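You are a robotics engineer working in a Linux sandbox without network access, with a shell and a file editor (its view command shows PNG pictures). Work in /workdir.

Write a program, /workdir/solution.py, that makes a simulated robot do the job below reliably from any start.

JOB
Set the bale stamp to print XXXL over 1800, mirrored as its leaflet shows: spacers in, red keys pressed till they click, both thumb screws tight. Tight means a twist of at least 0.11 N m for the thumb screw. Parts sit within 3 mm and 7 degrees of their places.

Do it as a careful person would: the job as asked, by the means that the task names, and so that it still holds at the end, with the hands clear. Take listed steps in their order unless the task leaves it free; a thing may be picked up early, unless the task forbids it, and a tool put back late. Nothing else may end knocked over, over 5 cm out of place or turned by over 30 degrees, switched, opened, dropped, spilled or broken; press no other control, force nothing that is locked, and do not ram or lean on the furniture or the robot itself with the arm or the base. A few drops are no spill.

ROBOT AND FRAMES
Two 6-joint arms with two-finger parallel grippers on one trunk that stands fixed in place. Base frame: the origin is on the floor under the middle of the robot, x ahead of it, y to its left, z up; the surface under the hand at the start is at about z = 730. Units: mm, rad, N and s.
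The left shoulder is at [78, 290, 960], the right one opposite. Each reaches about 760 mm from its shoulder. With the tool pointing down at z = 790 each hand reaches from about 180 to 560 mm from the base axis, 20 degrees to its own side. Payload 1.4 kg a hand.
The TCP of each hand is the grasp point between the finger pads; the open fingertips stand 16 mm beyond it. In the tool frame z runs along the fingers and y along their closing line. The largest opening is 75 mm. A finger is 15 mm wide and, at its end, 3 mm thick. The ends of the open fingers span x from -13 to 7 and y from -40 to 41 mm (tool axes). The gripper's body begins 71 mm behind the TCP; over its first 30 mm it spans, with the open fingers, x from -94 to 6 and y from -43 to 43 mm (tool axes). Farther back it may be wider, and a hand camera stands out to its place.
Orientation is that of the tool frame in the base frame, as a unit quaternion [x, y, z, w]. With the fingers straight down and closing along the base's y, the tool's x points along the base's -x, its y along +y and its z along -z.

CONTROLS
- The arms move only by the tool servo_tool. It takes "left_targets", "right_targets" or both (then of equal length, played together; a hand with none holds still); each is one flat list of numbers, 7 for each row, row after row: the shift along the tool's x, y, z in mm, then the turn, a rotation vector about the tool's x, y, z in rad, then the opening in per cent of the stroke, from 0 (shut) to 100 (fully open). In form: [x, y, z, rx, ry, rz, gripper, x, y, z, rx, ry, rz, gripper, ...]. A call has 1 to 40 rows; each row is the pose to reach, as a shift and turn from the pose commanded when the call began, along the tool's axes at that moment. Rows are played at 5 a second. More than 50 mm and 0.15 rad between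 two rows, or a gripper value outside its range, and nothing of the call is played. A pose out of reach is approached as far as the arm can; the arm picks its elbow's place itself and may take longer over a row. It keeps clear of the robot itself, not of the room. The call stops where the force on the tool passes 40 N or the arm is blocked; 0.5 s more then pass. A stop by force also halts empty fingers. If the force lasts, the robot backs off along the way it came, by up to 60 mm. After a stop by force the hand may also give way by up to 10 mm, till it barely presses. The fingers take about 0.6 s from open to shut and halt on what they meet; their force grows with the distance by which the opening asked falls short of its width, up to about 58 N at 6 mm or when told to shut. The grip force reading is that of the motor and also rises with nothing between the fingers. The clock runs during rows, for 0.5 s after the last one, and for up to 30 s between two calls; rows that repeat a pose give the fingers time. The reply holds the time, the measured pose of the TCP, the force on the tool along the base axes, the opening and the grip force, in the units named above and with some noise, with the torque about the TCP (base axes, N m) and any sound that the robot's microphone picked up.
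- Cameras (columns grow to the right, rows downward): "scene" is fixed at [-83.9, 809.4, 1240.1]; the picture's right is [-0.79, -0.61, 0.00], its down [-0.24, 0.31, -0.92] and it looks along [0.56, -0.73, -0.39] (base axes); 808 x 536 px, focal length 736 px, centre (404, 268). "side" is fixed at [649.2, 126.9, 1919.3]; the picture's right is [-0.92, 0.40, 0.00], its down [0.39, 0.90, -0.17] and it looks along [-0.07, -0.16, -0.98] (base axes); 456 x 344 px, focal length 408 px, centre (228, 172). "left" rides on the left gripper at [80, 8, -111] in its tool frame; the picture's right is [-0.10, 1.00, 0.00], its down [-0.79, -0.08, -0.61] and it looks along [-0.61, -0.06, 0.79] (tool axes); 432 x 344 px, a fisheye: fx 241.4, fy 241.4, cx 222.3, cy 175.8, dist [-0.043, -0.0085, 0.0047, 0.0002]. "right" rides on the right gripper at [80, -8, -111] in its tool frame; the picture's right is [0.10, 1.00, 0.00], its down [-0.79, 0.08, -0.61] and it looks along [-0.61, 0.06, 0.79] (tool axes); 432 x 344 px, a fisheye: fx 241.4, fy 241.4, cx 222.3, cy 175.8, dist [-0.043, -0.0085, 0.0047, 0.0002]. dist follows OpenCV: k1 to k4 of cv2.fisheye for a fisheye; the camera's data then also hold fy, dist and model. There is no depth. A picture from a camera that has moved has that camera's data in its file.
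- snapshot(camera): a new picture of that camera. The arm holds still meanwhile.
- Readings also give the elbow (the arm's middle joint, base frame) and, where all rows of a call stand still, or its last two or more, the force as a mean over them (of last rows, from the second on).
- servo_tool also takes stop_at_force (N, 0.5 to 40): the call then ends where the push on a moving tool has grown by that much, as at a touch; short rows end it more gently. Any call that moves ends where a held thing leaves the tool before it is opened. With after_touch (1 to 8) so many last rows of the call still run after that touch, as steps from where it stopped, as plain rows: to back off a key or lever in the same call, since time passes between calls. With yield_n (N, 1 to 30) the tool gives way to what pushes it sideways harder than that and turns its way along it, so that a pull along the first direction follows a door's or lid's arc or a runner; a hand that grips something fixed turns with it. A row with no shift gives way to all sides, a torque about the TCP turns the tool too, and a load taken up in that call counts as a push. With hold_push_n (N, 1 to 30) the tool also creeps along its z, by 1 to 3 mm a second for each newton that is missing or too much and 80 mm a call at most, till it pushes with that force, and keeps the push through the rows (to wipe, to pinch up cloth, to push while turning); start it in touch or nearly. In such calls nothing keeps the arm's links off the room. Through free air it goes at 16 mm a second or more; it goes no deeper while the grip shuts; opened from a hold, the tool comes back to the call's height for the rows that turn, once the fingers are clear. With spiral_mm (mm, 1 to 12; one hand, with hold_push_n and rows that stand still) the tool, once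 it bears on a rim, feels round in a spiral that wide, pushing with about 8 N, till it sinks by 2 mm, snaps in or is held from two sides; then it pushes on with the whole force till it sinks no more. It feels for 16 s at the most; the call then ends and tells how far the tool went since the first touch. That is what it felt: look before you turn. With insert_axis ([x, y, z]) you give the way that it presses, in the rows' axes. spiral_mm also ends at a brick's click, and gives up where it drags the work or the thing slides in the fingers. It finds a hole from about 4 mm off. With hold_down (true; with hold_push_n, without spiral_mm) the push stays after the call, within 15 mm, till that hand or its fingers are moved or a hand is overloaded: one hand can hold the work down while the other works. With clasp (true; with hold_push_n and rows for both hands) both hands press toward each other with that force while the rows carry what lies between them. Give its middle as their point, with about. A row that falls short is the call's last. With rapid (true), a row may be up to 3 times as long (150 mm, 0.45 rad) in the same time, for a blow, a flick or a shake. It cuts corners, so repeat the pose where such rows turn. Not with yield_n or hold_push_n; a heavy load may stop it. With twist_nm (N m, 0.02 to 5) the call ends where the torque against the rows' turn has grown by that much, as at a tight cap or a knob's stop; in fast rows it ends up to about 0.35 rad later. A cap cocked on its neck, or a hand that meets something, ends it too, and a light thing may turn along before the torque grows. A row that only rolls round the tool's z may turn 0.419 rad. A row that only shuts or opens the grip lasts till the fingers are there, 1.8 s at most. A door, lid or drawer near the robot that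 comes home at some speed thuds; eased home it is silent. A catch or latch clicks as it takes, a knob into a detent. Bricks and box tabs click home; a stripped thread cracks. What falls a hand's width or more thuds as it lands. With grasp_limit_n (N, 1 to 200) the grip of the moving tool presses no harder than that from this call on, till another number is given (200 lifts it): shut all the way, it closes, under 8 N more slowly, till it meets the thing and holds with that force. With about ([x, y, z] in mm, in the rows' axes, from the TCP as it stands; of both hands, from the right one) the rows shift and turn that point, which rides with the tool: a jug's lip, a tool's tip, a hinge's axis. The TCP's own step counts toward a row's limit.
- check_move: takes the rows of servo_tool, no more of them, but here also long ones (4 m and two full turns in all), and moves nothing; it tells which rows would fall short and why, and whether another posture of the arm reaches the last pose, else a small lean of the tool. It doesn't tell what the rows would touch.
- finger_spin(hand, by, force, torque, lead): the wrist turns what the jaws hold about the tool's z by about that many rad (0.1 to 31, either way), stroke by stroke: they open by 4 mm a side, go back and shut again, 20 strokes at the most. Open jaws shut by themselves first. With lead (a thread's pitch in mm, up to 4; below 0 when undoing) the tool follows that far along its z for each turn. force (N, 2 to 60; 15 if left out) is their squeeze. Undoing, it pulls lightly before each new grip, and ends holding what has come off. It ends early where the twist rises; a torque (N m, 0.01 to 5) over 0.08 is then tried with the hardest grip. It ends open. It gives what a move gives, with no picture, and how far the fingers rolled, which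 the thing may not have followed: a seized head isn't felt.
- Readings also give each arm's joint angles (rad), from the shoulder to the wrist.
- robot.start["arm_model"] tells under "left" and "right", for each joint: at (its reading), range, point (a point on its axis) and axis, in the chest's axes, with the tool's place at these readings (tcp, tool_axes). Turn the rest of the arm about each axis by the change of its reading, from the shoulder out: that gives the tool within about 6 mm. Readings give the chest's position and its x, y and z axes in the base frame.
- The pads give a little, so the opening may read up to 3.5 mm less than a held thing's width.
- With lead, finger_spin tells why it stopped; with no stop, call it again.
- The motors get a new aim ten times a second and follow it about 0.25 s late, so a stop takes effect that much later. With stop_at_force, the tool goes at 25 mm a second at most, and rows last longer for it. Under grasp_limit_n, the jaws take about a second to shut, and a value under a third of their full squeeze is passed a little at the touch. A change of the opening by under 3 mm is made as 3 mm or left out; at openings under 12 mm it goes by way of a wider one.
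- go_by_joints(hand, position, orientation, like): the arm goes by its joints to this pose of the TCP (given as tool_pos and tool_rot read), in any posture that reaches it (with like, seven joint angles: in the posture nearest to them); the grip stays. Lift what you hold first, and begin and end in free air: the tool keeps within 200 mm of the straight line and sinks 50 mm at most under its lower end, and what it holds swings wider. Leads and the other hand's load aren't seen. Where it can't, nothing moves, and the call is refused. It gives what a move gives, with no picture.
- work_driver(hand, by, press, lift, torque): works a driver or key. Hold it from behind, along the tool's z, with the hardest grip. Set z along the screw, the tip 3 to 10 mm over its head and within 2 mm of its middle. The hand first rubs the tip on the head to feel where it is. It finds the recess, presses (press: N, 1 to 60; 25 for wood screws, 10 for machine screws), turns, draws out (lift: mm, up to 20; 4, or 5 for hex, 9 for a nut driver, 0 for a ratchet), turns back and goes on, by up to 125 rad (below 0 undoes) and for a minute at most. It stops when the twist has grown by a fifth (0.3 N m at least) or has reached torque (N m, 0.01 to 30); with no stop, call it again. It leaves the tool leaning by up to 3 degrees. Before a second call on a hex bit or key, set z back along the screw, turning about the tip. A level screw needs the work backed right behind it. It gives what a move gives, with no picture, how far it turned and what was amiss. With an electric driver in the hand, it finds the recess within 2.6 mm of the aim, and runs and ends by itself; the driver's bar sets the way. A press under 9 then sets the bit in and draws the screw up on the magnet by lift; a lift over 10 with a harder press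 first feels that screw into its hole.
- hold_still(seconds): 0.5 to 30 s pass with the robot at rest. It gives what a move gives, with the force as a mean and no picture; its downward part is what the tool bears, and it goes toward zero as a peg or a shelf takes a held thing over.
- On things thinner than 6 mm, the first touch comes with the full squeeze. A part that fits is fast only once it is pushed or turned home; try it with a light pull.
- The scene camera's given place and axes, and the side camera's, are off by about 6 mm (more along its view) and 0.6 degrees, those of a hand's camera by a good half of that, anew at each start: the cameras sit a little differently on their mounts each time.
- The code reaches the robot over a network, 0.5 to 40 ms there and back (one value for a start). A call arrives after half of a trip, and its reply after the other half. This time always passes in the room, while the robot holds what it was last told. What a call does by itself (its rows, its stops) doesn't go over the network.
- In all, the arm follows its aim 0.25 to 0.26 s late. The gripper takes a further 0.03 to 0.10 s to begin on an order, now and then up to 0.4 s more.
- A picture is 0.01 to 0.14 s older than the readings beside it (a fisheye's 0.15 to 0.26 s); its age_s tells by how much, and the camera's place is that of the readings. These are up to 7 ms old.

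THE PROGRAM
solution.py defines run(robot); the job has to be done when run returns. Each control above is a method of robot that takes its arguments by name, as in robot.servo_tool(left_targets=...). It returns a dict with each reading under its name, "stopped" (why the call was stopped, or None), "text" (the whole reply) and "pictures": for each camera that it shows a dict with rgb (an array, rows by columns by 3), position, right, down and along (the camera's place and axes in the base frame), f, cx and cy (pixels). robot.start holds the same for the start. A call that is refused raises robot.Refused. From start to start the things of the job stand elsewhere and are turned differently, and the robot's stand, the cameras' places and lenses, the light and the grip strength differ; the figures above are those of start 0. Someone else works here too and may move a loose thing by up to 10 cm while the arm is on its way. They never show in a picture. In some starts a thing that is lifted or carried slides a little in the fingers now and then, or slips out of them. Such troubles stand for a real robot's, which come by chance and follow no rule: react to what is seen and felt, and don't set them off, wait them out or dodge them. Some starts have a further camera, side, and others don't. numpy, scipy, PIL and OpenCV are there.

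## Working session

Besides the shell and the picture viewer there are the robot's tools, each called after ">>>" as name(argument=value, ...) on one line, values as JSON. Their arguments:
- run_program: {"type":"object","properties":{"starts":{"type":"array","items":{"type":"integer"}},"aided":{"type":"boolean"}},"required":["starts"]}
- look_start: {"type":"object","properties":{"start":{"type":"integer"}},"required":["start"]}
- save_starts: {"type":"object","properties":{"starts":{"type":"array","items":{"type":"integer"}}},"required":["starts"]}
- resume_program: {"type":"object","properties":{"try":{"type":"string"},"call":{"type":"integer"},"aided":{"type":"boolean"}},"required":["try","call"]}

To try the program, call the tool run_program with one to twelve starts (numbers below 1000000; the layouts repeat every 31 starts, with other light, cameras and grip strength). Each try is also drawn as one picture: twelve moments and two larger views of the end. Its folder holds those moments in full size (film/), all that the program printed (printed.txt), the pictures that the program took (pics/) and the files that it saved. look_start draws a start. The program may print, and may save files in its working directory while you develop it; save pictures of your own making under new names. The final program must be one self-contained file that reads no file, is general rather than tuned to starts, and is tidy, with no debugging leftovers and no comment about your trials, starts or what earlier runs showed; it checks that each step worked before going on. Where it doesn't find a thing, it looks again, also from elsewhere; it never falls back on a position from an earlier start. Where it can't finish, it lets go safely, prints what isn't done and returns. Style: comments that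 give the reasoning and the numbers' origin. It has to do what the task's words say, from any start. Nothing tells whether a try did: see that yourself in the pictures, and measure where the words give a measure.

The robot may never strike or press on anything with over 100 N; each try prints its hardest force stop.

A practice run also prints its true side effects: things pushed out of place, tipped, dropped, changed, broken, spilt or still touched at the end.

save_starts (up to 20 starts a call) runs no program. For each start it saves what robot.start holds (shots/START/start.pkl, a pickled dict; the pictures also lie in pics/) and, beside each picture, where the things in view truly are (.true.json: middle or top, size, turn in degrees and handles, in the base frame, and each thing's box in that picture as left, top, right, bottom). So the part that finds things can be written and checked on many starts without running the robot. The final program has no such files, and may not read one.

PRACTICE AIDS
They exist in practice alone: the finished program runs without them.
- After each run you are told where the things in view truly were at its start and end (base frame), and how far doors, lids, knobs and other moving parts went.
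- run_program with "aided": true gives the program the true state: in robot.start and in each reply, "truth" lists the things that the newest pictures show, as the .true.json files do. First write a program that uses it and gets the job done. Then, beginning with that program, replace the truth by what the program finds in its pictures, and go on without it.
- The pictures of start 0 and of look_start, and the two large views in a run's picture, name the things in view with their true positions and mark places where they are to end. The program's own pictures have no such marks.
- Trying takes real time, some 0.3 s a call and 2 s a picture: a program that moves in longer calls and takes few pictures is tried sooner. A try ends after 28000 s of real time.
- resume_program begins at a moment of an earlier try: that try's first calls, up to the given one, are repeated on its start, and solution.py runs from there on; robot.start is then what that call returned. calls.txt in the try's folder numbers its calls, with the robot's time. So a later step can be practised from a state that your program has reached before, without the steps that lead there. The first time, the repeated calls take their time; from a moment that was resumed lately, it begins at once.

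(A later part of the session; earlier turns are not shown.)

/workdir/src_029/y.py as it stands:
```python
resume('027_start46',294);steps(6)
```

```bash
cd /workdir && cat src/k_job.py
```

```text
# ======================================================================================
# The job
# ======================================================================================

def seats():
    """Each part's kind and pose in the holder, in the leaflet's order: the upper row's types,
    the lower row's, the spacers, the keys and the screws."""
    blocks = []
    for row, y in zip(ROWS, ROW_Y):
        x = CHANNEL_HALF[0]
        for kind in row:
            width, _, height = SHAPES[kind].size
            if kind == "key":
                x = width - CHANNEL_HALF[0]
            blocks.append(Slot(kind, pose([x - width / 2, y, PLATE_TOP + height / 2])))
            x -= width
    blocks.sort(key=lambda slot: {"spacer": 1, "key": 2}.get(slot.kind, 0))
    return blocks + [Slot("screw", pose([x, 0, SCREW_ENTERED])) for x in BOSS_X]


SEATS = seats()
BEFORE = [None, 0, 1, 2, None, 4, 5, 6, 3, 7, 8, 9]  # the seat of each block's neighbour toward the handle
LOCKED_BY = {10: range(0, 4), 11: range(4, 8)}  # the seats of the types that each key locks in
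SLACK = 2.0  # a closed-up row ends this far short of its key
PAD_GIVE = 1.2  # the opening reads this much less than a held block's width
COCKED = 24.2  # a screw's head reads 23.1 to 23.8 mm when it sits square between the pads
LEVER = np.array([1, 1, 1, 0, 0, 100])  # turns a gap between the holder's poses into mm at its ends


class Job(Bench):
    def __init__(self, robot, board):
        super().__init__(robot, board)
        self.drags_left, self.brought = 3, None  # the holder's pose when it had been brought near
        self.misfits = collections.Counter()

    def slot(self, seat):
        return Slot(SEATS[seat].kind, self.holder @ SEATS[seat].T)

    def seated(self, seat):
        return next((part for part in self.parts if part.seat == seat), None)

    def loose(self):
        return [part for part in self.parts if part.seat is None and part.kind not in BYSTANDERS]

    def undone(self):
        """The seats that are empty, or whose screw is not tight yet."""
        return [seat for seat, (kind, _) in enumerate(SEATS)
                if not self.seated(seat) or (kind == "screw" and not self.seated(seat).fast)]

    def step(self):
        """Does the next thing that the state of the bench calls for."""
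        if self.stale:
            self.recover()
            return self.survey()
        if self.drags_left == 0 and norm(gap(self.brought, self.holder) * LEVER) > 40:
            self.drags_left = 2
        # Strays come off the holder: the uppermost first, and a row from its open end.
        for part in sorted(self.loose(), key=lambda part: part.place @ (self.holder[:3, 0] - 3 * UP)):
            if self.on_holder(part.place) and self.put_aside(part, holder_boxes(self.holder)):
                return None
        if self.drags_left:
            return self.bring_holder()
        seat = self.undone()[0]
        return self.tighten(self.seated(seat)) if self.seated(seat) else self.fill(seat)

    # ---- Choosing what to move ----

    def fill(self, seat):
        """Makes one transfer toward filling the seat."""
        slot = self.slot(seat)
        parts = [part for part in self.loose() if part.kind == slot.kind]
        if not parts and slot.kind in TYPE_WIDTH:
            parts = [part for part in self.loose() if part.kind in STAND_INS]
        if not parts:
            alike = [part for part in self.parts
                     if part.seat is None and part.shape.material == SHAPES[slot.kind].material]
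            for rank, part in enumerate(sorted(alike, key=BY_SCORE)):  # one of them may have been misread
                (self.distrust if rank < 3 else self.forget)(part)
            raise Trouble(f"no loose {slot.kind} was found")
        plans = []
        for part in parts:
            heights = self.obstacles(part)
            transfer = plan_transfer(self.arms, part, slot, heights, heights if part.doubtful else None)
            plans += [(transfer, part)] if transfer else []
        transfer, part = min(plans, key=lambda plan: plan[0].cost, default=(None, parts[0]))
        if not (transfer and transfer.grip.cost < 2) and (shove := plan_shove(self.arms, part, self.obstacles(part))):
            return self.shove(part, *shove)
        if transfer:
            if transfer.final and seat in LOCKED_BY:
                self.proofread(LOCKED_BY[seat])
            return self.transfer(transfer, part, seat, inv(slot.T) @ transfer.goal)
        for other in sorted(self.loose(), key=lambda other: norm(other.place - part.place))[1:4]:
            if norm(other.place - part.place) < 90 and self.put_aside(other, [(part.T, (120, 120, 120))]):
                return None
        self.distrust(part)
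        raise Trouble(f"the {slot.kind} cannot be gripped where it lies")

    def put_aside(self, part, boxes, holder=None):
        """Moves a part out of the boxes, if it can be gripped, to where it is handy for later."""
        keep_off = HeightMap()
        for box in boxes:
            keep_off.add(*box)
        seat = next((seat for seat in SEATS if seat.kind == part.kind), SEATS[0])
        slot = Slot(seat.kind, (self.holder if holder is None else holder) @ seat.T)
        transfer = plan_transfer(self.arms, part, slot, self.obstacles(part), keep_off)
        if transfer:
            self.transfer(transfer, part)
        return transfer is not None

    def bring_holder(self):
        fixed = [part for part in self.parts if part.kind in BYSTANDERS]
        way, in_the_way = plan_drag(self.arms, self.holder, fixed, self.loose())
        say("drag", gap(way[0], way[-1]), [p.kind for p in in_the_way])  # DEV
        self.brought = self.holder
        if len(way) == 1:
            self.drags_left = 0
        elif not in_the_way:
            self.drag(way)
        elif not any(self.put_aside(part, [box for T in way for box in holder_boxes(T)[:2]], way[-1])
                     for part in in_the_way):
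            self.drags_left -= 1
            raise Trouble("the holder's way cannot be cleared")

    # ---- Handling ----

    def drag(self, way):
        """Slides the holder over the board through the poses of the way."""
        aboard = [part for part in self.parts if part.seat is not None]
        _, arm, tool, opening, width = drag_grip(self.arms, way, self.obstacles(*aboard, holder=False))
        self.drags_left -= 1
        if arm is None:
            raise Trouble("the holder cannot be gripped")
        self.go(arm, raised(self.holder @ tool, HOVER), opening=opening)
        self.check_holder(self.look(arm))
        if abs(self.close_on(arm, self.holder @ tool) - width) > 3:
            raise Trouble("the fingers did not close on the holder")
        tool = inv(self.holder) @ arm.tool
        # The holder's friction bends the soft arm, so that it trails by 7 to 20 mm.
        way = [self.holder, *way[1:], shifted(way[-1], 10 * unit(gap(way[0], way[-1])[:3]))]
        arm.glide([nudged(A, gap(A, B) * k / 5) @ tool for A, B in zip(way, way[1:]) for k in range(1, 6)])
        rep(arm, "dragged")  # DEV
        arm.glide([arm.tool] * 2)  # takes the strain off, so that the hand does not spring on
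        self.put_holder(slid(self.holder, gap(self.holder, arm.tool @ inv(tool))[[0, 1, 5]]))
        self.let_go(arm, opening)
        self.check_holder(self.look(arm, 6))
        self.brought = self.holder
        if norm(gap(self.holder, way[-2]) * LEVER) < 15:
            self.drags_left = 0

    def shove(self, part, arm, tools):
        """Pushes a part along with the shut fingers; the next survey shows where it has got to."""
        say("shove", part.kind, arm.hand, tools[0][:3, 3], tools[-1][:3, 3])  # DEV
        self.go(arm, raised(tools[0], HOVER), opening=0)
        self.look(arm)
        if not self.stale and arm.land(tools[0], 28, free=False)[2] < 4.5:
            arm.glide(tools[1:])
        rep(arm, "shoved")  # DEV
        self.stale = True
        self.let_go(arm, 0)

    def check_holder(self, view):
        """Makes sure that the view has found the holder, by a wider search if need be."""
        if view.holder_share < 0.5:
            self.locate(view, 10)
        if view.holder_share <= HOLDER_FOUND:
            raise Trouble("the holder is not where it was")
        return view

    def close_on(self, arm, tool):
        """Comes down to the tool pose and shuts the fingers. Returns the width that they hold,
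        or 0 if they came down on something."""
        if self.stale:
            raise Trouble("a part has been moved")
        high = arm.land(tool, 28, free=False)[2]
        if high > 4.5 or not arm.exact:
            return 0.0
        if high > 2:  # friction has held the hand back, which may leave too little bite
            arm.play([arm.joints_for(raised(tool, share * (1 - high))) + arm.lead for share in (0.5, 1, 1)])
        arm.grip(0, 5)
        rep(arm, "shut")  # DEV
        return arm.width + PAD_GIVE

    def let_go(self, arm, opening):
        """Opens the fingers and rises to where the camera sees what they have left."""
        arm.relax()
        arm.part = None
        arm.grip(opening, 4)
        self.go(arm, raised(arm.tool, HOVER))

    def transfer(self, transfer, part, seat=None, turn=None):
        """Carries out a transfer; a final one ends in the seat, with that turn about its z."""
        arm = transfer.grip.arm
        say("transfer", part.kind, part.place, part.T[:3, 2], arm.hand, "%.2f" % transfer.cost, transfer.final, "tilt %.0f" % (-np.arcsin(transfer.grip.tool[2, 0]) / DEG), transfer.goal[:3, 3], transfer.goal[:3, 2])  # DEV
        arm.failures.append(transfer.grip.tool)  # until the transfer has worked
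        if not self.take(part, transfer.grip):
            self.unload(arm)
        elif not transfer.final:
            self.put_down(arm, transfer.goal)
        elif part.kind == "screw" and arm.width > COCKED:
            self.release(arm)  # it would not stand in its hole, so it is gripped anew
            return
        elif part.kind == "screw":
            self.set_screw(arm, SEATS[seat].T @ turn, seat)
        else:
            self.set_block(arm, SEATS[seat].T @ turn, seat)
        arm.failures.pop()

    def take(self, part, grip):
        """Looks at the part from just above the grip, and grips it where it then is. Returns
        whether it is held as planned."""
        arm, planned = grip.arm, inv(grip.tool) @ part.T
        self.go(arm, raised(grip.tool, HOVER), opening=grip.opening)
        view = self.look(arm)
        hidden = ray_box(part.place, view.C[:3, 3] - part.place, *self.slab()) < 1
        T, score = (part.T, 1.0) if hidden else part.refitted([view], self.boxes(part))
        say("refit", gap(part.T, T), "%.2f" % score)  # DEV
        part.T = pose(T[:3, 3], part.T[:3, :3]) if part.shape.round and abs(T[2, 2]) > 0.95 else T
        there = score > min(GLIMPSED, 0.72 * part.score)  # less is asked of one that never showed well
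        width = self.close_on(arm, part.T @ inv(planned)) if there else 0.0
        if part.kind in PLAIN:
            gauge_top(part, arm.tool[:3, 1], width)
        held = between_pads(part, inv(arm.tool) @ part.T, width)
        if held is None:
            self.distrust(part)
            raise Trouble(f"the {part.kind} could not be gripped as it was seen")
        arm.part, arm.held = part, held
        return norm(gap(planned, held)[3:]) < 8 * DEG

    def carry(self, arm, T):
        """Takes the held part to the pose T in free air. Returns a view, by which it also finds
        how the part has slid between the pads; that shows only across the line of sight."""
        self.go(arm, T @ inv(arm.held))
        view = self.look(arm)
        across = unit(np.cross(arm.held[:3, 3] - arm.mount()[:3, 3], [0, 1, 0]))
        slides = np.arange(-7, 7.1, 0.25)
        poses = np.array([shifted(arm.held, slide * across) for slide in slides])
        scores = rating([view], arm.part.shape, arm.tool @ poses, []) - 0.012 * np.abs(slides)
        say("in hand [%.2f %.2f %.2f]" % (slides[scores.argmax()], scores[28], scores.max()))  # DEV
        arm.held = poses[scores.argmax()]
        return view

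    def put_down(self, arm, goal):
        part = arm.part
        self.carry(arm, raised(goal, 30))
        off = arm.land(raised(goal, 0.7) @ inv(arm.held), 25, free=False)
        rep(arm, "down")  # DEV
        if off[2] > 7 and not self.stale:
            self.fixed.add(goal, (30, 30, 30))
            raise Trouble(f"the {part.kind} came down on something")
        part.T = settled(part.shape, arm.tool @ arm.held)
        part.stops.append(part.place)
        self.release(arm)

    def release(self, arm):
        """Lets go of a loose part and sees how it has come to rest; a screw may roll a little."""
        part = arm.part
        self.let_go(arm, arm.width + 14)
        view = self.look(arm)
        T, part.score = part.refitted([view], self.boxes(part), SLIDING * (2.5 if part.shape.round else 1))
        say("put", gap(part.T, T), "%.2f" % part.score)  # DEV
        part.T = T
        if part.score < GLIMPSED:
            self.distrust(part)
            raise Trouble(f"the {part.kind} did not come to rest as it was put down")
        self.study(part, [view])

    def unload(self, arm):
        """Puts the held part down on a free spot nearby, as level as the hand can tilt it."""
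        spots, costs = parking_costs([arm], self.obstacles(), HeightMap())
        slants = np.arccos(np.abs((PINCHINGS[0] @ arm.held)[:, 2, :3]).max(1).clip(0, 1))
        cost = costs[0] + norm(spots - arm.tool[:3, 3], axis=1)[:, None, None] / 1000 + 3 * slants
        s, h, t = np.unravel_index(cost.argmin(), cost.shape)
        self.put_down(arm, resting(arm.part.shape, (PINCHINGS[h, t] @ arm.held)[:3, :3], spots[s], 0))

    def set_block(self, arm, goal, seat):
        """Lowers the block short of its neighbour and slides it up to that, which also presses
        any gap in the row shut. A key has no such room in the channel, so it slides up while
        it is still over the wall; then it is pressed home in the same grip."""
        part, depth = arm.part, WALL_TOP - PLATE_TOP
        is_key = part.kind == "key"
        short = 0 if BEFORE[seat] is None else min(overhang(part.kind, inv(arm.held)), 5)
        short, back, level = (-SLACK, -12, depth + 4) if is_key else (short, -7 + short / 5, 2)

        def at(x, z):
            return self.holder @ shifted(goal, [x - short, 0, z]) @ inv(arm.held)

        def off():
            return gap(goal, inv(self.holder) @ arm.tool @ arm.held)[:3] + [short, 0, 0]

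        arm.sounds = ""
        for _ in range(3):
            self.check_holder(self.carry(arm, at(back, 29) @ arm.held))
            arm.land(at(back, level), 27 - level, free=False)
            rep(arm, "in %s" % off())  # DEV
            if off()[2] > level + 4.5:
                continue
            # Sideways the hand gives 3 mm a newton, so it is aimed beyond its place until the
            # readings, which lead it by the gears' play, are 1.5 mm past it.
            beyond = 3
            arm.glide([at(x, level) for x in np.linspace(back, beyond, 6)[1:]])
            while off()[0] < 1.5 and beyond < (12 if is_key else 6):
                beyond += 3
                arm.glide([at(beyond - 1.5, level), at(beyond, level)])
            rep(arm, "slid %s %d %.1f" % (off(), beyond, short))  # DEV
            beyond = beyond if is_key else 1.5
            arm.glide([at(beyond, z) for z in np.arange(level - 1, -1.1, -2)])
            rep(arm, "down %s" % off())  # DEV
            if off()[2] < depth / 2 and (not is_key or self.press_home(arm, goal)):
                break
        else:
            self.misfits[seat] += 1
            if self.misfits[seat] % 2 == 0 and BEFORE[seat] is not None:
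                self.distrust(self.seated(BEFORE[seat]))  # it is set anew, even if it looks right
            raise Trouble(f"the {part.kind} did not go home")
        part.T, part.seat, part.fast = self.holder @ goal, seat, is_key
        self.let_go(arm, 32)
        if is_key and not arm.latched:
            self.distrust(part)
            raise Trouble("a key has popped out again")
        self.check_block(part, [self.check_holder(self.look(arm))])

    def check_block(self, part, views):
        if not (part.fast or self.stands(part, views) or self.stands(part, self.over_holder(part.place))):
            self.distrust(part)
            raise Trouble(f"the {part.kind} does not stand in its channel")

    def over_holder(self, place):
        return [self.check_holder(view) for view in self.close_up(place, UP)]

    def stands(self, part, views):
        """Whether the views show a block upright in its seat, or up to 8 mm short of it."""
        boxes = self.boxes(part)
        if part.kind in TYPE_WIDTH:
            faces = [self.slot(part.seat).T @ pose([x, 0, 12]) for x in (0, -5)]
            best = max(read_face(views, face, boxes)[0][part.kind, 0] for face in faces)
            say("stands", part.kind, "%.2f" % best)  # DEV
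            return best > 0.6
        upright, *toppled = (rating(views, part.shape, np.array([
            resting(part.shape, self.holder[:3, :3] @ ry(-pitch * DEG), part.place + x * self.holder[:3, 0], PLATE_TOP + z)
            for x in np.arange(-16 if pitch else -8, 3, 0.5) for z in (0, 1.5)]), boxes).max()
            for pitch in (0, 45, 60, 75, 90))
        say("stands", part.kind, "%.2f %.2f" % (upright, max(toppled)))  # DEV
        return upright > max(max(toppled) - 0.09, 0.25)

    def proofread(self, seats):
        """Reads the types in those seats once more, from right above."""
        types = [self.seated(seat) for seat in seats]
        views = self.over_holder(np.mean([part.place for part in types], 0))
        for part in types:
            self.check_block(part, views)

    def press_home(self, arm, goal):
        """Draws the held key back against the channel's end, as it latches only there, and
        presses it down. Each 3 mm of aim add about 4 N; the click comes at 12 to 20 N."""
        def at(x, z):
            return self.holder @ shifted(goal, [x, 0, z]) @ inv(arm.held)

        if not arm.latched:
            arm.glide([at(x, 0) for x in (2, 0, -1.5, -3)])
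        for depth in range(3, 40, 3):
            if arm.latched or not arm.exact or arm.reply[f"{arm.hand}_contact_force"][2] > 30:
                break
            arm.play([arm.joints_for(at(-3, rest - depth)) + arm.lead for rest in (2, 1, 0, 0)])
        rep(arm, "press %d" % depth)  # DEV
        arm.relax()
        # It latches only with its top up, so each press in vain speaks for another face.
        if not arm.latched and (roll := arm.part.weigh([0.33, 1, 1, 1])):
            arm.held = arm.held @ ROLLS[roll]
            raise Trouble("a key does not latch this way up")
        return arm.latched

    def set_screw(self, arm, goal, seat):
        """Dabs the screw's tip on the boss until it sinks into the hole, by 3.3 mm to where the
        thread begins. The head hides the tip, which is in doubt mostly along the pads."""
        screw = arm.part
        for dabs in ([(0, 0), (0, 0), (1.5, 0), (-1.5, 0), (0, 1.5), (0, -1.5)],
                     [(0, 0), (3, 0), (-3, 0), (1.5, 1.5), (-1.5, -1.5), (1.5, -1.5), (-1.5, 1.5), (0, 3), (0, -3)]):
            self.check_holder(self.carry(arm, raised(self.holder @ goal, 18)))
            tool = self.holder @ goal @ inv(arm.held)
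            for ahead, aside in dabs:
                tried = shifted(tool, ahead * np.cross(tool[:3, 1], UP) + aside * tool[:3, 1] - 1.5 * UP)
                off = arm.land(tried, free=False)
                rep(arm, "screw in %s" % off)  # DEV
                # On the rim the tool not only stays higher; the soft wrist also buckles aside.
                if off[2] + max(norm(off[:2]) - 1, 0) < 3.3:
                    screw.T, screw.seat = self.holder @ goal, seat
                    self.let_go(arm, 38)
                    score = screw.refitted([self.look(arm)], self.boxes(screw), TUMBLING / 3)[1]
                    say("screw stands %.2f" % score)  # DEV
                    if score < GLIMPSED:
                        self.distrust(screw)
                        raise Trouble("a screw did not stay in its hole")
                    return
        raise Trouble("a screw did not go into its hole")

    def tighten(self, screw):
        """Turns the screw in, stroke by stroke, until two strokes in a row show it tight."""
        def at(heading):
            return tool_pose(screw.place + HEAD_GRIP * UP, heading)

        tools, heights = np.array([at(heading) for heading in HEADINGS]), self.obstacles(screw)
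        runs = [longest_run((arm.ease(tools) > 0.03) & (arm.ease(raised(tools, 30)) > 0)
                            & (heights.headroom(raised(tools, -6), hand_points(arm.hand, 38, 2)) > 0))
                for arm in self.arms]
        (first, count), arm = max(zip(runs, self.arms), key=lambda pair: pair[0][1])
        sweep = min((count - 1) // 2 * 2, 12) * HEADINGS[1]
        start = (first + (count - 1) / 2) * HEADINGS[1] + sweep / 2
        say("tighten", arm.hand, start / DEG, sweep / DEG)  # DEV
        if sweep <= 0:
            self.drags_left = 2
            raise Trouble("a screw is out of reach")
        self.go(arm, raised(at(start), 16), opening=38)
        turned, stops, origin = 0.0, 0, screw.place.copy()
        while turned < 8 * 2 * np.pi and stops < 5:  # it takes 6 turns of 1 mm
            self.check_holder(self.look(arm))
            if turned and min(arm.ease(at(start)), arm.ease(at(start - sweep))) < -0.05:
                return  # the holder has crept away, and the strokes are planned anew
            arm.land(at(start), free=False)
            arm.grip(0, 4)
            if not 22 < arm.width < COCKED:
                break
            near_home = screw.place[2] < SCREW_HOME + 1.2
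            angles = np.linspace(0, sweep, int(sweep / (0.06 if near_home else 0.13)) + 2)[1:]
            # The hand follows the thread, and leads the holder back if earlier strokes shifted it.
            drift = np.clip(origin - screw.place, -3, 3) * [1, 1, 0] / sweep - UP / (2 * np.pi)
            free = arm.glide([shifted(at(start - a), a * drift) for a in angles], twist_nm=0.25)
            stroke = sweep / 2 + wrapped(start - sweep / 2 - yaw_of(arm.tool) - np.pi)
            rep(arm, "stroke %.0f %s" % (stroke / DEG, (1e3 * (arm.q - arm.goal)).round()))  # DEV
            turned += stroke
            stops = 0 if free else 1 + stops * (stroke < 40 * DEG)
            screw.T[2, 3] = max(screw.place[2] - stroke / (2 * np.pi), SCREW_HOME)
            if stops > 1 and near_home:
                say("tight after %.2f" % (turned / 2 / np.pi))  # DEV
                screw.fast = True
                self.let_go(arm, 38)
                self.check_holder(self.look(arm, 5))
                return
            arm.relax()
            arm.grip(38, 3)
            if free:
                back = [arm.joints_for(raised(at(start - a), 22)) for a in np.linspace(sweep, 0, int(sweep / 0.13) + 2)]
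                arm.land(raised(at(start), 14), 8, way=back)
            else:
                self.go(arm, raised(at(start), 16))
        self.misfits[screw.seat] += 1
        if self.misfits[screw.seat] % 2 == 0:
            self.distrust(screw)  # its thread has not caught, so it is set anew
        raise Trouble("a screw did not get tight")

    def recover(self):
        """After a trouble: frees the hand, putting down what it holds."""
        arm = self.working
        if arm and arm.part:
            self.unload(arm)
        elif arm and arm.opening == 0 and arm.width > 3:
            self.let_go(arm, arm.width + 10)


def run(robot):
    # A spoilt picture can leave a fit without a solution; that counts as a trouble too.
    troubles = (Trouble, robot.Refused, ValueError, cv2.error)
    board = seek_board(robot)
    if board is None:
        print("Nothing is done, as no camera shows the work board.")
        return
    job, patience = Job(robot, board), 15
    for _ in range(200):
        if not job.undone() or not patience:
            break
        try:
            job.step()
        except troubles as trouble:
            say("TROUBLE", trouble, "" if isinstance(trouble, Trouble) else traceback.format_exc())  # DEV
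            print(f"Looking again, as {trouble}.")
            job.stale, patience = True, patience - 1
    for finish in (job.recover, job.recover, *(functools.partial(job.park, arm) for arm in job.arms)):
        with contextlib.suppress(*troubles):
            finish()
    say("undone", job.undone())  # DEV
    left = ", ".join(SEATS[seat].kind for seat in job.undone())
    print(f"Not done: {left}." if left else "The stamp is set, its keys have clicked and its screws are tight.")
```

```bash
cd /workdir && cat src/g_room.py src/h_bench.py
```

```text
# ======================================================================================
# What is in the way: a map of heights over the board's plane. Hands come and go
# vertically, so a pose that is clear has a clear approach too.
# ======================================================================================

CELL, MAP_HALF = 2.0, np.array([700.0, 600.0])
# The slab that the arms stand on, from midway between their roots. It was measured in scene
# pictures; its front is put 3 mm short of where the robot itself stops a hand.
SLAB = pose([-60, 0, -137]), (340, 880, 80)


class HeightMap:
    def __init__(self, z=None):
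        self.z = np.full((2 * MAP_HALF[::-1] / CELL).astype(int), TABLE_Z, np.float32) if z is None else z

    def copy(self):
        return HeightMap(self.z.copy())

    @staticmethod
    def cells(points):
        return (np.asarray(points)[..., :2] + MAP_HALF) / CELL

    def add(self, T, size):
        """Raises the map under a box to the box's top."""
        corners = apply(T, CORNERS * size)
        hull = cv2.convexHull(np.round(self.cells(corners) * 16).astype(np.int32))
        under = cv2.fillConvexPoly(np.zeros(self.z.shape, np.uint8), hull, 1, shift=4) > 0
        self.z[under] = np.maximum(self.z[under], corners[:, 2].max())
        return self

    def at(self, points):
        i = np.clip(self.cells(points) + 0.5, 0, np.array(self.z.shape[::-1]) - 1).astype(int)
        return self.z[i[..., 1], i[..., 0]]

    def headroom(self, poses, points):
        """For each of the poses (..., 4, 4), how far its lowest point stays above the map."""
        if len(poses) > 1000:  # in halves, to save memory
            return np.concatenate([self.headroom(half, points) for half in np.array_split(poses, 2)])
        placed = points @ np.swapaxes(poses[..., :3, :3], -1, -2) + poses[..., None, :3, 3]
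        return (placed[..., 2] - self.at(placed)).min(-1)


def clutter(views, boxes):
    """The heights of the board and of the things around it, apart from the boxes.

    A point is taken as solid if most views show neither board, table nor wood there, and
    if the same holds for all points under it."""
    step = 4
    ground = level_points(*(np.arange(-half, half, step) + (step - CELL) / 2 for half in MAP_HALF))
    beyond = box_distance(ground, *BOARD_BOX)
    near = (beyond < 130) & (ground[..., 1] > -BOARD_HALF[1])
    points = ground[near] + np.arange(step, 64, step)[:, None, None] * UP
    points[..., 2] += TABLE_Z * ~on_board(points)
    solid = count = np.zeros(points.shape[:2])
    for view in views:
        known = np.any([view.outline(apply(T, CORNERS * size)) for T, size in boxes], 0)
        free = view.free & ~grown(known, 3)
        odd = np.clip(1 - view.materials["bare"] - view.materials["wood"], 0, 1)
        pixels, weight = view.project(points), ramp(norm(points - view.C[:3, 3], axis=-1), 600, 330)
        solid, count = solid + weight * sample(odd * free, pixels), count + weight * sample(free, pixels)
    height = np.zeros(near.shape, np.float32)
    height[near] = step * np.cumprod(solid > 0.5 * count + 0.3, 0).sum(0)
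    # Pale tops are carved away, so a thing counts as 10 mm higher than its highest part nearby.
    height = grown(grown(height > 0, -1), 1) * (cv2.dilate(height, np.ones((9, 9))) + 10)
    # Farther out than the views reach, leaflets and tubs stand on the table.
    height = np.maximum(height, np.clip(beyond - 100, 0, 130) * ramp(ground[..., 1], -200, 200))
    height += TABLE_Z * ~on_board(ground, -1)
    return HeightMap(np.kron(height, np.ones((round(step / CELL),) * 2)).astype(np.float32))


# ======================================================================================
# Looking and getting about
# ======================================================================================

HEADINGS = np.arange(24) * 15 * DEG
TRAVEL_Z = 75.0  # a carried part then passes 10 mm over a screw that stands in the holder
# What there is to find: ten types (two are spares) and the screws' two wooden stands, and two
# each of spacers, keys and screws.
STOCK = {"wood": 12, "slate": 2, "red": 2, "brass": 2}
BYSTANDERS = ("7", "M", "stand")  # no part of the job; they stay where they are
CONVINCING = 0.45  # true parts rate 0.5 to 0.75; pieces of other things rate less
GLIMPSED = 0.38  # the same for a single view, in which the fingers may hide some edges
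BEYOND_DOUBT = 0.6  # a find that rates less gets a closer look
HOLDER_FOUND = 0.32  # a true fit matches over 0.37 of the holder's edges, a false one under 0.26


class Bench:
    """The robot's two arms and all that they have seen."""

    def __init__(self, robot, board):
        self.robot, self.board = robot, board
        self.arms = [Arm(robot, hand, board) for hand in SIDE]
        self.arms[1].other, self.arms[0].other = self.arms
        self.holder, self.parts, self.working = None, [], None
        self.fixed = HeightMap().add(*BOARD_BOX)
        self.pictures = 0
        self.tours = 0
        self.stale = True  # whether things may lie otherwise than self.parts says
        self.suspects = []  # places where a part was not as it had seemed

    # ---- What is in the way ----

    def lying(self, *without):
        return [part for part in self.parts
                if part not in without and all(part is not arm.part for arm in self.arms)]

    def slab(self, *wanted):
        """The slab's box, with 10 mm to spare unless the fingers need that room for a wanted part."""
        left, right = (arm.true_root for arm in self.arms)
        x, y, _ = left - right
        T = pose((left + right) / 2, rz(np.arctan2(-x, y))) @ SLAB[0]
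        room = min((apply(inv(T), part.place)[0] - SLAB[1][0] / 2 - 20 for part in wanted), default=10)
        return T, SLAB[1] + np.clip(room, 0, 10) * np.array([2, 0, 0])

    def boxes(self, *without, holder=True):
        """Boxes around all that can hide a part or be in a hand's way."""
        boxes = [BOARD_BOX, self.slab(*without)] + [part.box for part in self.lying(*without)]
        return boxes + (holder_boxes(self.holder) if holder and self.holder is not None else [])

    def obstacles(self, *without, holder=True):
        heights = self.fixed.copy()
        for box in self.boxes(*without, holder=holder):
            heights.add(*box)
        return heights

    def bare_heights(self):
        return functools.reduce(lambda heights, box: heights.add(*box), self.boxes(), HeightMap())

    # ---- Getting about ----

    def way(self, arm, T):
        """Joint readings for a way up, across and down to T, as low as is clear of things."""
        if not arm.exact:
            if arm.tool[2, 3] < TRAVEL_Z - 10:
                arm.move(raised(arm.tool, TRAVEL_Z - arm.tool[2, 3]))
            arm.synchronise()
        start, points, heights = arm.tool, hand_points(arm.hand, arm.opening, 6), self.obstacles()
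        if arm.part:
            points = np.vstack([points, apply(arm.held, CORNERS * (arm.part.shape.size + 6))])
        for level in TRAVEL_Z + np.array([0, 35, 70, 105]):
            A, B = (raised(P, max(level - P[2, 3], 0)) for P in (start, T))
            across = arm.swing(A, B)
            if heights.headroom(np.array([arm.tool_at(q) for q in across]), points).min() > 0:
                break
        return arm.line(start, A, 15) + across + (arm.line(B, T) if B[2, 3] > T[2, 3] else [])

    def park(self, arm):
        """Takes the hand up and out to its own side."""
        arm.local = np.eye(4)
        arm.play(self.way(arm, inv(self.board) @ tool_pose([340, -380 * SIDE[arm.hand], 900], 0)))

    def go(self, arm, T, **options):
        """Takes the tool to a pose in free air, with the other arm out of its way."""
        if self.working is not arm:
            self.park(arm.other)
            self.working = arm
        arm.local = np.eye(4)
        for attempt in range(3):
            if attempt == 2:
                self.park(arm)  # from there the way is another one
            if norm(arm.land(T, way=self.way(arm, raised(T, 12)), **options)) < 8 and arm.exact:
                return
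        raise Trouble(f"the {arm.hand} hand did not get to its place")

    # ---- Looking ----

    def locate(self, view, holder_mm):
        """Finds where the view was taken from and where it shows the holder."""
        view.C, spread = view.arm.expected_camera(view.q)
        holder = fit_camera(view, spread, self.holder, holder_mm, self.boxes(holder=False))
        view.arm.learn(view)
        if view.holder_share > HOLDER_FOUND:
            self.put_holder(holder)
        if holder is not None:
            # The holder's metal has the hue of slate; against it, only darkness tells.
            metal = np.any([view.outline(apply(T, CORNERS * size)) for T, size in holder_boxes(self.holder)], 0)
            view.materials["slate"] = np.minimum(view.materials["slate"],
                                                 1 - grown(metal, 2) * ramp(view.grey, 100, 135))

    def put_holder(self, holder):
        for part in self.parts:
            if part.seat is not None:
                part.T = holder @ inv(self.holder) @ part.T
        self.holder = holder

    def look(self, arm, holder_mm=2.0):
        """A located view from the arm's camera. Notes if a loose part is gone from its place."""
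        view = View(self.robot.snapshot(camera=arm.hand)["pictures"][arm.hand])
        view.arm, view.q, view.opening, view.number = arm, arm.q, arm.width, self.pictures
        self.pictures += 1
        view.free &= ~grown(gripper_mask(view, arm.mount(), arm.width), 2 if arm.sightings else 9)
        beside_fingers = view.free
        if arm.part:
            view.free = view.free & ~grown(view.outline(apply(arm.held, arm.part.shape.corners), arm.mount()), 4)
        self.locate(view, holder_mm)
        for part in self.lying():
            inside = apply(part.T, part.shape.corners[:24] * 0.6)
            if (part.seat is None and norm(view.C[:3, 3] - part.place) < 350
                    and view.sees(inside, self.boxes(part)).all()):
                own, bare, glare = (sample(image, view.project(inside)).mean() for image in (
                    view.materials[part.shape.material], view.materials["bare"], view.glare))
                self.stale |= own < 0.2 and bare - glare > 0.6
                if own < 0.2 and bare - glare > 0.6: say("gone?", part.kind, part.place, own, bare)  # DEV
        view.free = beside_fingers
        return view

    def look_from(self, arm, T):
        """A view from the pose T, or from as near to it as the arm gets."""
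        with contextlib.suppress(Trouble):
            self.go(arm, T, opening=STROKE)
        return self.look(arm)

    def viewpoint(self, target, rate, distances, aside=(0.0, -0.6, 0.6), arms=None):
        """The arm and the pose that show the target clear of the fingers and rate best.

        rate takes the camera's places, the headings and the tilts of all candidates."""
        heights, best = self.obstacles(), (-np.inf, None, None)
        turns = list(itertools.product(HEADINGS, np.array([-25, -10, 0, 12, 25, 40, 55]) * DEG))
        heading, tilt = np.array(turns).T[..., None]
        sights = np.array([unit(np.array([-0.28, a, 1])) * d for a in aside for d in distances])
        for arm in arms or self.arms:
            camera = arm.mount()[:3, 3]
            poses = np.repeat([[tool_pose(target, *turn)] for turn in turns], len(sights), 1)
            poses[..., :3, 3] -= np.einsum("tsij,sj->tsi", poses[..., :3, :3], camera + sights)
            eyes = poses[..., :3, :3] @ camera + poses[..., :3, 3]
            score = rate(eyes, heading, tilt) - 0.1 * (arm is not self.working)
            usable = (np.minimum(arm.ease(poses), arm.ease(raised(poses, 20))) > 0) & (poses[..., 2, 3] > 55)
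            usable &= ray_box(target, eyes - target, *self.slab()) > 1
            poses, score = poses[usable], score[usable]
            score[heights.headroom(poses, hand_points(arm.hand, STROKE, 8)) < 10] = -np.inf
            if len(score) and score.max() > best[0]:
                best = (score.max(), arm, poses[score.argmax()])
        return best[1:]

    def close_up(self, target, direction, heading=None):
        """A list with a near view of the target from about that direction; empty if there is none."""
        def rate(eyes, headings, _):
            turned = 0 if heading is None else np.abs(wrapped(headings - heading, np.pi))
            return unit(eyes - target) @ unit(direction) - norm(eyes - target, axis=-1) / 600 - 0.2 * turned

        arm, T = self.viewpoint(target, rate, (150, 175, 200, 230, 270))
        return [self.look_from(arm, T)] if arm else []

    def tour(self):
        """Views of the whole board and its margin, each spot from several sides, and from
        other sides than on the last tour."""
        views, flip = [], (-1) ** self.tours
        self.tours += 1
        for arm in sorted(self.arms, key=lambda arm: arm is not self.working):
            s, own = SIDE[arm.hand], []
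            for x, y, turn in ((85, 0, 0), (85, 150, 45), (250, 150, -30), (250, 0, 60),
                               (250, -150, -45), (85, -150, 30)):
                target = np.array([s * x, y, 0.0])
                _, T = self.viewpoint(
                    target, lambda eyes, heading, tilt: -norm(eyes - target, axis=-1) / 150
                    - np.abs(wrapped(heading - (90 + s * flip * turn) * DEG)) - 1.5 * np.abs(tilt),
                    (280, 330, 380), [0], [arm])
                if T is None:
                    continue
                own.append(self.look_from(arm, T))
                if len(arm.sightings) in (1, 5):
                    arm.fingers = match_fingers(arm.hand, own)
            views += own
        return views

    # ---- Taking stock ----

    def survey(self):
        """Finds the holder and all parts afresh; what is known of parts that stayed put is kept."""
        views = self.tour()
        holder = find_holder(views)
        if holder is None:
            raise Trouble("the holder was not found")
        self.put_holder(holder)
        # The first views were located before the arm was calibrated, so all are done again.
        for holder_mm in (4, 1):
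            for view in views:
                self.locate(view, holder_mm)
        for part in [part for part in self.parts if not self.still_there(part, views)]:
            self.forget(part)
        self.map_clutter(views)
        known, visited = list(self.parts), []
        while self.suspects:
            self.visit(self.suspects.pop(), views, visited)
        self.find_parts(views, visited)
        if any(map(self.missing, STOCK)):
            # Look again from other sides, and from close by at the likeliest spots.
            views += self.tour()
            for _, place in itertools.islice(self.unexplained(views), 2):
                self.visit(place, views, visited)
            for part in sorted(self.find_parts(views, visited), key=BY_SCORE, reverse=True):
                if self.missing(part.shape.material) and self.vacant(part.place) and not self.on_holder(part.place):
                    self.parts.append(part)
        # From afar a type may look round, but there are only two stands.
        for part in sorted((part for part in self.parts if part.kind == "stand"), key=BY_SCORE)[:-2]:
            self.parts.remove(part)
            self.parts.append(fit_blob(best_views(views, part.place, self.boxes()), TYPE_RESTS,
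                                       part.place, [part.foot], self.boxes()))
        self.map_clutter(views)
        self.stale = False
        for part in sorted(self.lying(*known), key=lambda part: part.place[0] * -SIDE[self.working.hand]):
            self.study(part, best_views(views, part.place, self.boxes(part)))
            if part.score < GLIMPSED:
                self.distrust(part)

    def map_clutter(self, views):
        self.fixed = clutter(views, [part.box for part in self.parts] + holder_boxes(self.holder))

    def visit(self, place, views, visited):
        """Adds a close-up of the place to the views, and says so, unless they have one already."""
        if len(visited) >= 10 or any(norm(place - spot) < 20 for spot in visited):
            return False
        visited.append(place)
        views += self.close_up(place, UP, self.tours * 50 * DEG)
        return True

    def after(self, part):
        """The blocks that follow a seated one in its row."""
        ways = [(other, (other.place - part.place) @ self.holder[:3, :3]) for other in self.parts]
        return [other for other, (x, y, _) in ways
                if None not in (part.seat, other.seat) and not other.shape.round and x < 0 and abs(y) < 5]

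    def forget(self, lost):
        """Drops a part from the list. The blocks after it in its row will have to come out."""
        for part in self.after(lost):
            part.seat = None
        self.parts.remove(lost)

    def distrust(self, part):
        """Has the next survey make out anew, from close by, what lies in the part's place."""
        self.forget(part)
        self.suspects.append(part.place)

    def missing(self, material):
        return STOCK[material] - sum(part.shape.material == material for part in self.parts)

    def on_holder(self, place):
        return min(box_distance(place * [1, 1, 0], *box) for box in holder_boxes(self.holder)) < 5

    def vacant(self, place, margin=4):
        """Whether no known part lies there; a seated one may stand a few mm short of its seat."""
        return all(box_distance(place, *part.box) > margin + 4 * (part.seat is not None) for part in self.parts)

    def unexplained(self, views):
        """Yields the material and the place of each blob that may be a missing part.

        Clear blobs on the board come first, and the search ends when the stock is complete:
        things beyond the board's margin may look much like a part."""
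        for _, material, place in find_blobs(views, self.boxes(), self.holder):
            if self.missing(material) and self.vacant(place, 2):
                yield material, place

    def find_parts(self, views, visited):
        """Adds the parts that the views show besides the known ones. Returns the near misses."""
        near_misses = []
        for material, place in self.unexplained(views):
            part = self.explain(views, material, place)
            if part and GLIMPSED < part.score < BEYOND_DOUBT and self.visit(part.place, views, visited):
                part = self.explain(views, material, place)
            if part and part.score > GLIMPSED:
                (self.parts if part.score > CONVINCING else near_misses).append(part)
        return near_misses

    def still_there(self, part, views):
        boxes = self.boxes(part)
        if part.fast or any(other.fast for other in self.after(part)):
            return True
        if part.seat is not None:
            top = apply(part.T, part.shape.size * (CORNERS * [0.6, 0.6, 0] + UP / 2))
            share, count = shares(views, top, boxes)
            if share[part.shape.material].mean() < 0.6: say("still", part.kind, share[part.shape.material].mean(), count.mean())  # DEV
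            return share[part.shape.material].mean() > 0.25 or count.mean() < 0.5
        T, score = part.refitted(best_views(views, part.place, boxes), boxes, SLIDING / 2)
        turn = 0 if part.shape.round else gap(part.T, T)[5]
        return score > CONVINCING and norm(gap(part.T, T)[:3]) < 3.5 and abs(turn) < 10 * DEG

    def explain(self, views, material, place):
        """The part that best explains a blob; None if it is out of sight or a known part."""
        boxes = self.boxes()
        views = best_views(views, place, boxes)
        if not views:
            return None
        around = place + np.vstack([circle((0, 0, 0), radius, 12) for radius in (3, 7, 14)])
        ground = self.bare_heights().at(around)
        levels = {*np.round(ground[:24]), *[PLATE_TOP] * bool(self.on_holder(place))}
        part = fit_blob(views, RESTS[material], place, levels, boxes)
        if np.ptp(ground) > 1 or self.on_holder(place):
            leaning = fit_leaning(views, material, place, boxes, [BOARD_BOX, *holder_boxes(self.holder)[:2]])
            part = max(part, leaning, key=BY_SCORE)
        # Around a piece of some larger thing, the same material goes on. So it seems to do
        # around a spacer on the holder, but only from the sides where the metal is in shade.
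        spill = []
        for view in views:
            outline = view.outline(apply(part.T, part.shape.corners))
            rim = grown(outline, 5) & ~grown(outline, 2)
            spill.append(view.materials[material][rim].sum() / max(rim.sum(), 1))
        part.score -= 0.3 * (min(spill) if self.on_holder(place) else np.median(spill))
        if part.kind in PLAIN:
            guess_top(part)
        return part if self.vacant(part.place) else None

    def study(self, part, views):
        """Looks at a type from more sides until its sign is read, or none is left to look at."""
        boxes, level, tried = self.boxes(part), part.foot, []
        while part.kind in STAND_INS and (faces := read_sign(part, level, views, boxes)):
            away = unit(off_board(part.place))
            untried = [(correlation > 0.65, face[:3, 2] @ (away + 0.3 * UP), face)
                       for fineness, correlation, face in faces
                       if (fineness < 0.6 or correlation > 0.65) and all(face[:3, 2] @ t < 0.7 for t in tried)]
            if not untried:
                guess_sign(part, level, faces)
                return
            tried.append(max(untried, key=lambda face: face[:2])[2][:3, 2])
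            views = views + self.close_up(part.place, tried[-1] + 0.8 * UP)
            # A type that lies face down stands on its sign, and so a little higher.
            fit = max(Part(part.kind, *part.refitted(views, boxes)),
                      fit_blob(views, TYPE_RESTS, part.place, [level], boxes),
                      fit_blob(views, TYPE_RESTS[:2], part.place, [level + RELIEF], boxes), key=BY_SCORE)
            part.kind, part.T, part.score = fit.kind, fit.T, fit.score
        if part.kind == "0" and part.doubtful and part.T[2, 2] > 0.9:
            evidence = []
            while abs(sum(evidence)) < 1.4 and len(evidence) < 5:
                near = self.close_up(part.place, UP, len(evidence) * 75 * DEG)
                part.T, part.score = part.refitted(near or views, boxes, SLIDING / 2)
                evidence.append(sum(nought_upright(view, part.T) for view in near))
            say("ring", np.array(evidence))  # DEV
            part.T, part.doubtful = part.T @ pose(R=rz((sum(evidence) < 0) * np.pi / 2)), False
```

```bash
cd /workdir && ls runs | tail -30; ls runs/041_start97 runs/041_start97/film; ls runs/041_start97/pics | wc -l; cat runs/041_start97/printed.txt; cat runs/041_start106/printed.txt; cat mk.sh fin.sh tb.sh lg.sh ov.py tru.py st.py; cat src/x_dev.py src/y.py
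```

```text
034_start46
035_start46
036_start46
037_start114
037_start48
037_start62
037_start63
037_start71
037_start77
037_start78
037_start79
037_start84
037_start85
037_start89
037_start90
038_start79
039_start79
040_start79
041_start106
041_start110
041_start170
041_start61
041_start64
041_start65
041_start69
041_start70
041_start73
041_start80
041_start87
041_start97
runs/041_start97:
calls.txt
film
film.png
pics
printed.txt
solution.py

runs/041_start97/film:
00_0s.png
01_54s.png
02_126s.png
03_225s.png
04_341s.png
05_540s.png
06_746s.png
07_1081s.png
08_1268s.png
09_1576s.png
10_1843s.png
11_2236s.png
390
Looking again, as the key could not be gripped as it was seen.
Looking again, as a screw did not stay in its hole.
Looking again, as a screw did not stay in its hole.
The stamp is set, its keys have clicked and its screws are tight.
Looking again, as a part slipped out of the fingers.
Looking again, as the holder is not where it was.
The stamp is set, its keys have clicked and its screws are tight.
#!/bin/bash
# builds solution.py from the library and an experiment
cd /workdir; cat src/[a-w]_*.py "$@" > solution.py
#!/bin/bash
# the self-contained build
cd /workdir; cat src/[a-w]_*.py | grep -v '# DEV$' | sed -e :a -e '/^\n*$/{$d;N;ba' -e '}' > solution.py
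python -m py_compile solution.py && python lint.py; grep -nE '\b(say|rep|traceback|DEV)\b' solution.py; wc solution.py
#!/bin/bash
# tb.sh run [lines]: what came before each trouble
grep -n -B${2:-5} TROUBLE runs/$1/out.txt | sed -E 's/ M \[[^]]*\]//; s/  +/ /g; s/\[ /[/g; s/; the commanded pose.*one//' | cut -c1-150
#!/bin/bash
# lg.sh run from to : the log between two looks, without tours
awk -v a=$2 -v b=$3 '/^  look /{n=$2} n>=a&&n<=b' runs/$1/out.txt | grep -v ' tour \|^still\|^survey' | sed -E 's/ M \[[^]]*\]//; s/  +/ /g; s/\[ /[/g; s/(\.[0-9])[0-9]\]/\1]/g' | cut -c1-${4:-130}
from dev import *
# ov.py run cols scale crop idx... : views with the believed holder and parts drawn in
run=sys.argv[1];V=load(run,[int(k) for k in sys.argv[5:]]);cols=int(sys.argv[2]);s=float(sys.argv[3]);x0,y0,x1,y1=eval(sys.argv[4]);o=[]
for k in sys.argv[5:]:
    v=V[int(k)];l=v.l;im=big(l['pic']['rgb'][y0:y1,x0:x1]*1.15,s);label(im,k+' '+l['tag'])
    P=lambda p:v.project(p)-[x0,y0]
    if l['H'] is not None: dots(im,P(apply(l['H'],np.vstack([PLATE_OUTLINE,WALL_EDGES]).mean(1))),s,(255,255,0),.7)
    for kind,T,seat in l['parts']: dots(im,P(apply(T,SHAPES[kind].corners)),s,(0,255,0),1)
    if l['held']: dots(im,P(apply(l['tool']@l['held'][1],SHAPES[l['held'][0]].corners)),s,(255,0,255),1)
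    o.append(im)
show(o,cols)
from dev import *
run=sys.argv[1];L=pickle.load(open(f'runs/{run}/log.pkl','rb'));W=BOARDS[int(run.split('start')[1])%31]
for k in sys.argv[3:]:
    l=L[int(k)];print(k,l['tag'],[(SH[t['name']],apply(inv(W),t['centre']).round().tolist(),t['yaw'],t['tilt']) for t in l['truth'] if SH.get(t['name']) in sys.argv[2].split(',')])
from dev import *
def revive(o,robot=None):
    if isinstance(o,tuple) and len(o)==3 and isinstance(o[0],str) and o[0]=='@':
        x=object.__new__(globals()[o[1]]);x.__dict__=revive(o[2],robot);return x
    if isinstance(o,dict): return {k:robot if k=='robot' else revive(v,robot) for k,v in o.items()}
    if isinstance(o,list): return [revive(v,robot) for v in o]
    return o
def states(run):
    out=[]
    for c,d in pickle.load(open(f'/workdir/runs/{run}/states.pkl','rb')):
        B=object.__new__(Job);B.__dict__=revive(d);B.call=c;B.arms[1].other,B.arms[0].other=B.arms;out.append(B)
    return out
import pickle,time,traceback
np.set_printoptions(precision=2,suppress=True,linewidth=200)
LOG=[];OUT=open('out.txt','w')
SH={'figure eight type':'8','figure nought type':'0','figure one type':'1','figure seven type':'7','letter l type':'L','letter m type':'M','letter x type':'X','locking key':'key','spacer block':'spacer','thumb screw':'screw'}
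def say(*a):
    print(*a,file=OUT,flush=True)
    if a[0] in('TROUBLE','undone'): print(len(LOG),end=' ')
class S: calls=0
class Spy:
    def __init__(s,r): s.r=r
    def __getattr__(s,k): return getattr(s.r,k)
    def snapshot(s,camera):
        S.calls+=1;S.last=s.r.snapshot(camera=camera);return S.last
    def go_by_joints(s,**k):
        S.calls+=1;return s.r.go_by_joints(**k)
    def servo_tool(s,**k):
        S.calls+=1;r=s.r.servo_tool(**k)
        if r['stopped'] or r.get('heard'): say('EVENT',r['time_s'],r['stopped'],r.get('heard'))
        return r
def rep(A,tag):
    r=A.reply;h=A.hand
    say(' ',tag,h[0],r['time_s'],'at',A.tool[:3,3],'F',r[h+'_contact_force'],'M',r[h+'_ft_torque'],'w',A.width)
def peek(B,A):
    r=B.robot.snapshot(camera=A.hand)
    if not r.get('truth'): return
    s=[t for t in r['truth'] if t['name']=='thumb screw'];W=pose(np.round(B.board[:3,3]/5)*5,rz(np.round(yaw_of(B.board)/(45*DEG))*45*DEG))
    if s: say('    peek',(A.tool@A.held)[:3,3],[(t['centre'],t['tilt']) for t in s if t['centre'][2]>762])
_look=Bench.look
def look(B,A,*a,**k):
    S.B=B;C=A.expected_camera(A.q)[0];v=_look(B,A,*a,**k);tag=[f.name for f in traceback.extract_stack()[:-1] if not f.name.startswith(('look','close_up'))][-1]
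    LOG.append(dict(cam=A.hand,pic=S.last['pictures'][A.hand],q=A.q,width=A.width,truth=S.last.get('truth'),C=v.C,H=B.holder,tag=tag,mount=A.mount(),tool=A.tool,W=B.board,
        held=(A.part.kind,A.held.copy()) if A.part else None,parts=[(p.kind,p.T.copy(),p.seat) for p in B.lying()],slab=[B.slab()]))
    say('  look',v.number,A.hand[0],tag,gap(C@inv(A.mount()),v.C@inv(A.mount()))[:3],'%.2f %.2f'%(v.board_share,v.holder_share),None if B.holder is None else gap(np.eye(4),B.holder)[[0,1,5]]*[1,1,1/DEG],'STALE'*int(B.stale and tag!='tour'))
    return v
Bench.look=look
_land=Arm.land
def land(A,T,height=12.0,way=None,free=True,**k):
    off=_land(A,T,height,way,free,**k);tag=[f.name for f in traceback.extract_stack()[:-1] if f.name!='go'][-1]
    if norm(off)>3: say('    land',A.hand[0],tag,'h%.0f'%height,'off',off.round(1),'lag',(1e3*(A.q-A.goal-A.lead)).round().astype(int),A.reply[A.hand+'_contact_force'],A.q)
    return off
Arm.land=land
_survey=Bench.survey
def survey(B):
    _survey(B);say('survey',' '.join('%s%s(%.0f,%.0f)%.2f'%(p.kind,'' if p.T[2,2]>.9 else '^',*p.place[:2],p.score) for p in B.parts if p.seat is None),'seated',sorted(p.seat for p in B.parts if p.seat is not None))
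Bench.survey=survey
import copy,os
_step=Job.step;STATES=[]
def step(B):
    for A in B.arms: A.reply={k:v for k,v in A.reply.items() if k!='pictures'}
    STATES.append((S.calls,copy.deepcopy(B.__dict__,{id(B.robot):0,id(B.fixed):B.fixed})));say('step at call',S.calls);return _step(B)
Job.step=step
def plain(o):
    if isinstance(o,(Arm,Part,HeightMap)): return ('@',type(o).__name__,plain(o.__dict__))
    if isinstance(o,dict): return {k:plain(v) for k,v in o.items() if k!='other'}
    if isinstance(o,list): return [plain(v) for v in o]
    return o
def revive(o,robot):
    if isinstance(o,tuple) and len(o)==3 and isinstance(o[0],str) and o[0]=='@':
        x=object.__new__(globals()[o[1]]);x.__dict__=revive(o[2],robot)
        if o[1]=='Part' and not hasattr(x,'odds'):
            x.odds=np.ones(4);x.stops=[]
            if x.kind in PLAIN and x.seat is None: guess_top(x)
        return x
    if isinstance(o,dict): return {k:robot if k=='robot' else revive(v,robot) for k,v in o.items()}
    if isinstance(o,list): return [revive(v,robot) for v in o]
    return o
def resume(run,call):
    global seek_board
    seek_board=lambda robot:0
    def init(B,robot,board=None):
        B.__dict__=revive(dict(pickle.load(open(f'/workdir/runs/{run}/states.pkl','rb')))[call],robot);S.calls=call
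        B.arms[1].other,B.arms[0].other=B.arms
        if B.working: B.working=[A for A in B.arms if A.hand==B.working.hand][0]
        for A in B.arms:
            if A.part: A.part=min(B.parts,key=lambda p:norm(p.T-A.part.T))
    Job.__init__=init
_run=run
def run(robot):
    t0=time.time()
    try: _run(Spy(robot))
    finally: pickle.dump([(c,plain(d)) for c,d in STATES],open('states.pkl','wb'));pickle.dump(LOG,open('log.pkl','wb'));print(round(time.time()-t0),round(time.process_time()))
def trace(names,z=62):
    _play=Arm.play
    def play(A,*a,**k):
        r=_play(A,*a,**k)
        if A.tool[2,3]<z and hasattr(S,'B'):
            s=A.robot.snapshot(camera=A.hand);h=[t for t in s['truth'] if 'holder' in t['name']]
            if h:
                H=pose(np.array(h[0]['centre'])*[1,1,0]+[0,0,740],rz(h[0]['yaw']*DEG))
                say('   T',traceback.extract_stack()[-2].name,(inv(S.B.holder)@A.tool)[:3,3].round(1),A.reply[A.hand+'_contact_force'],A.width,[(SH[t['name']],apply(inv(H),t['centre']).round(1).tolist(),t['tilt']) for t in s['truth'] if SH.get(t['name']) in names and t['centre'][2]>754])
        return r
    Arm.play=play
def steps(n):
    global _run
    def _run(robot):
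        job=Job(robot,seek_board(robot))
        for _ in range(n):
            try: job.step()
            except Trouble as t: say('TROUBLE',t);job.stale=True
resume('037_start79',293);steps(5)
```

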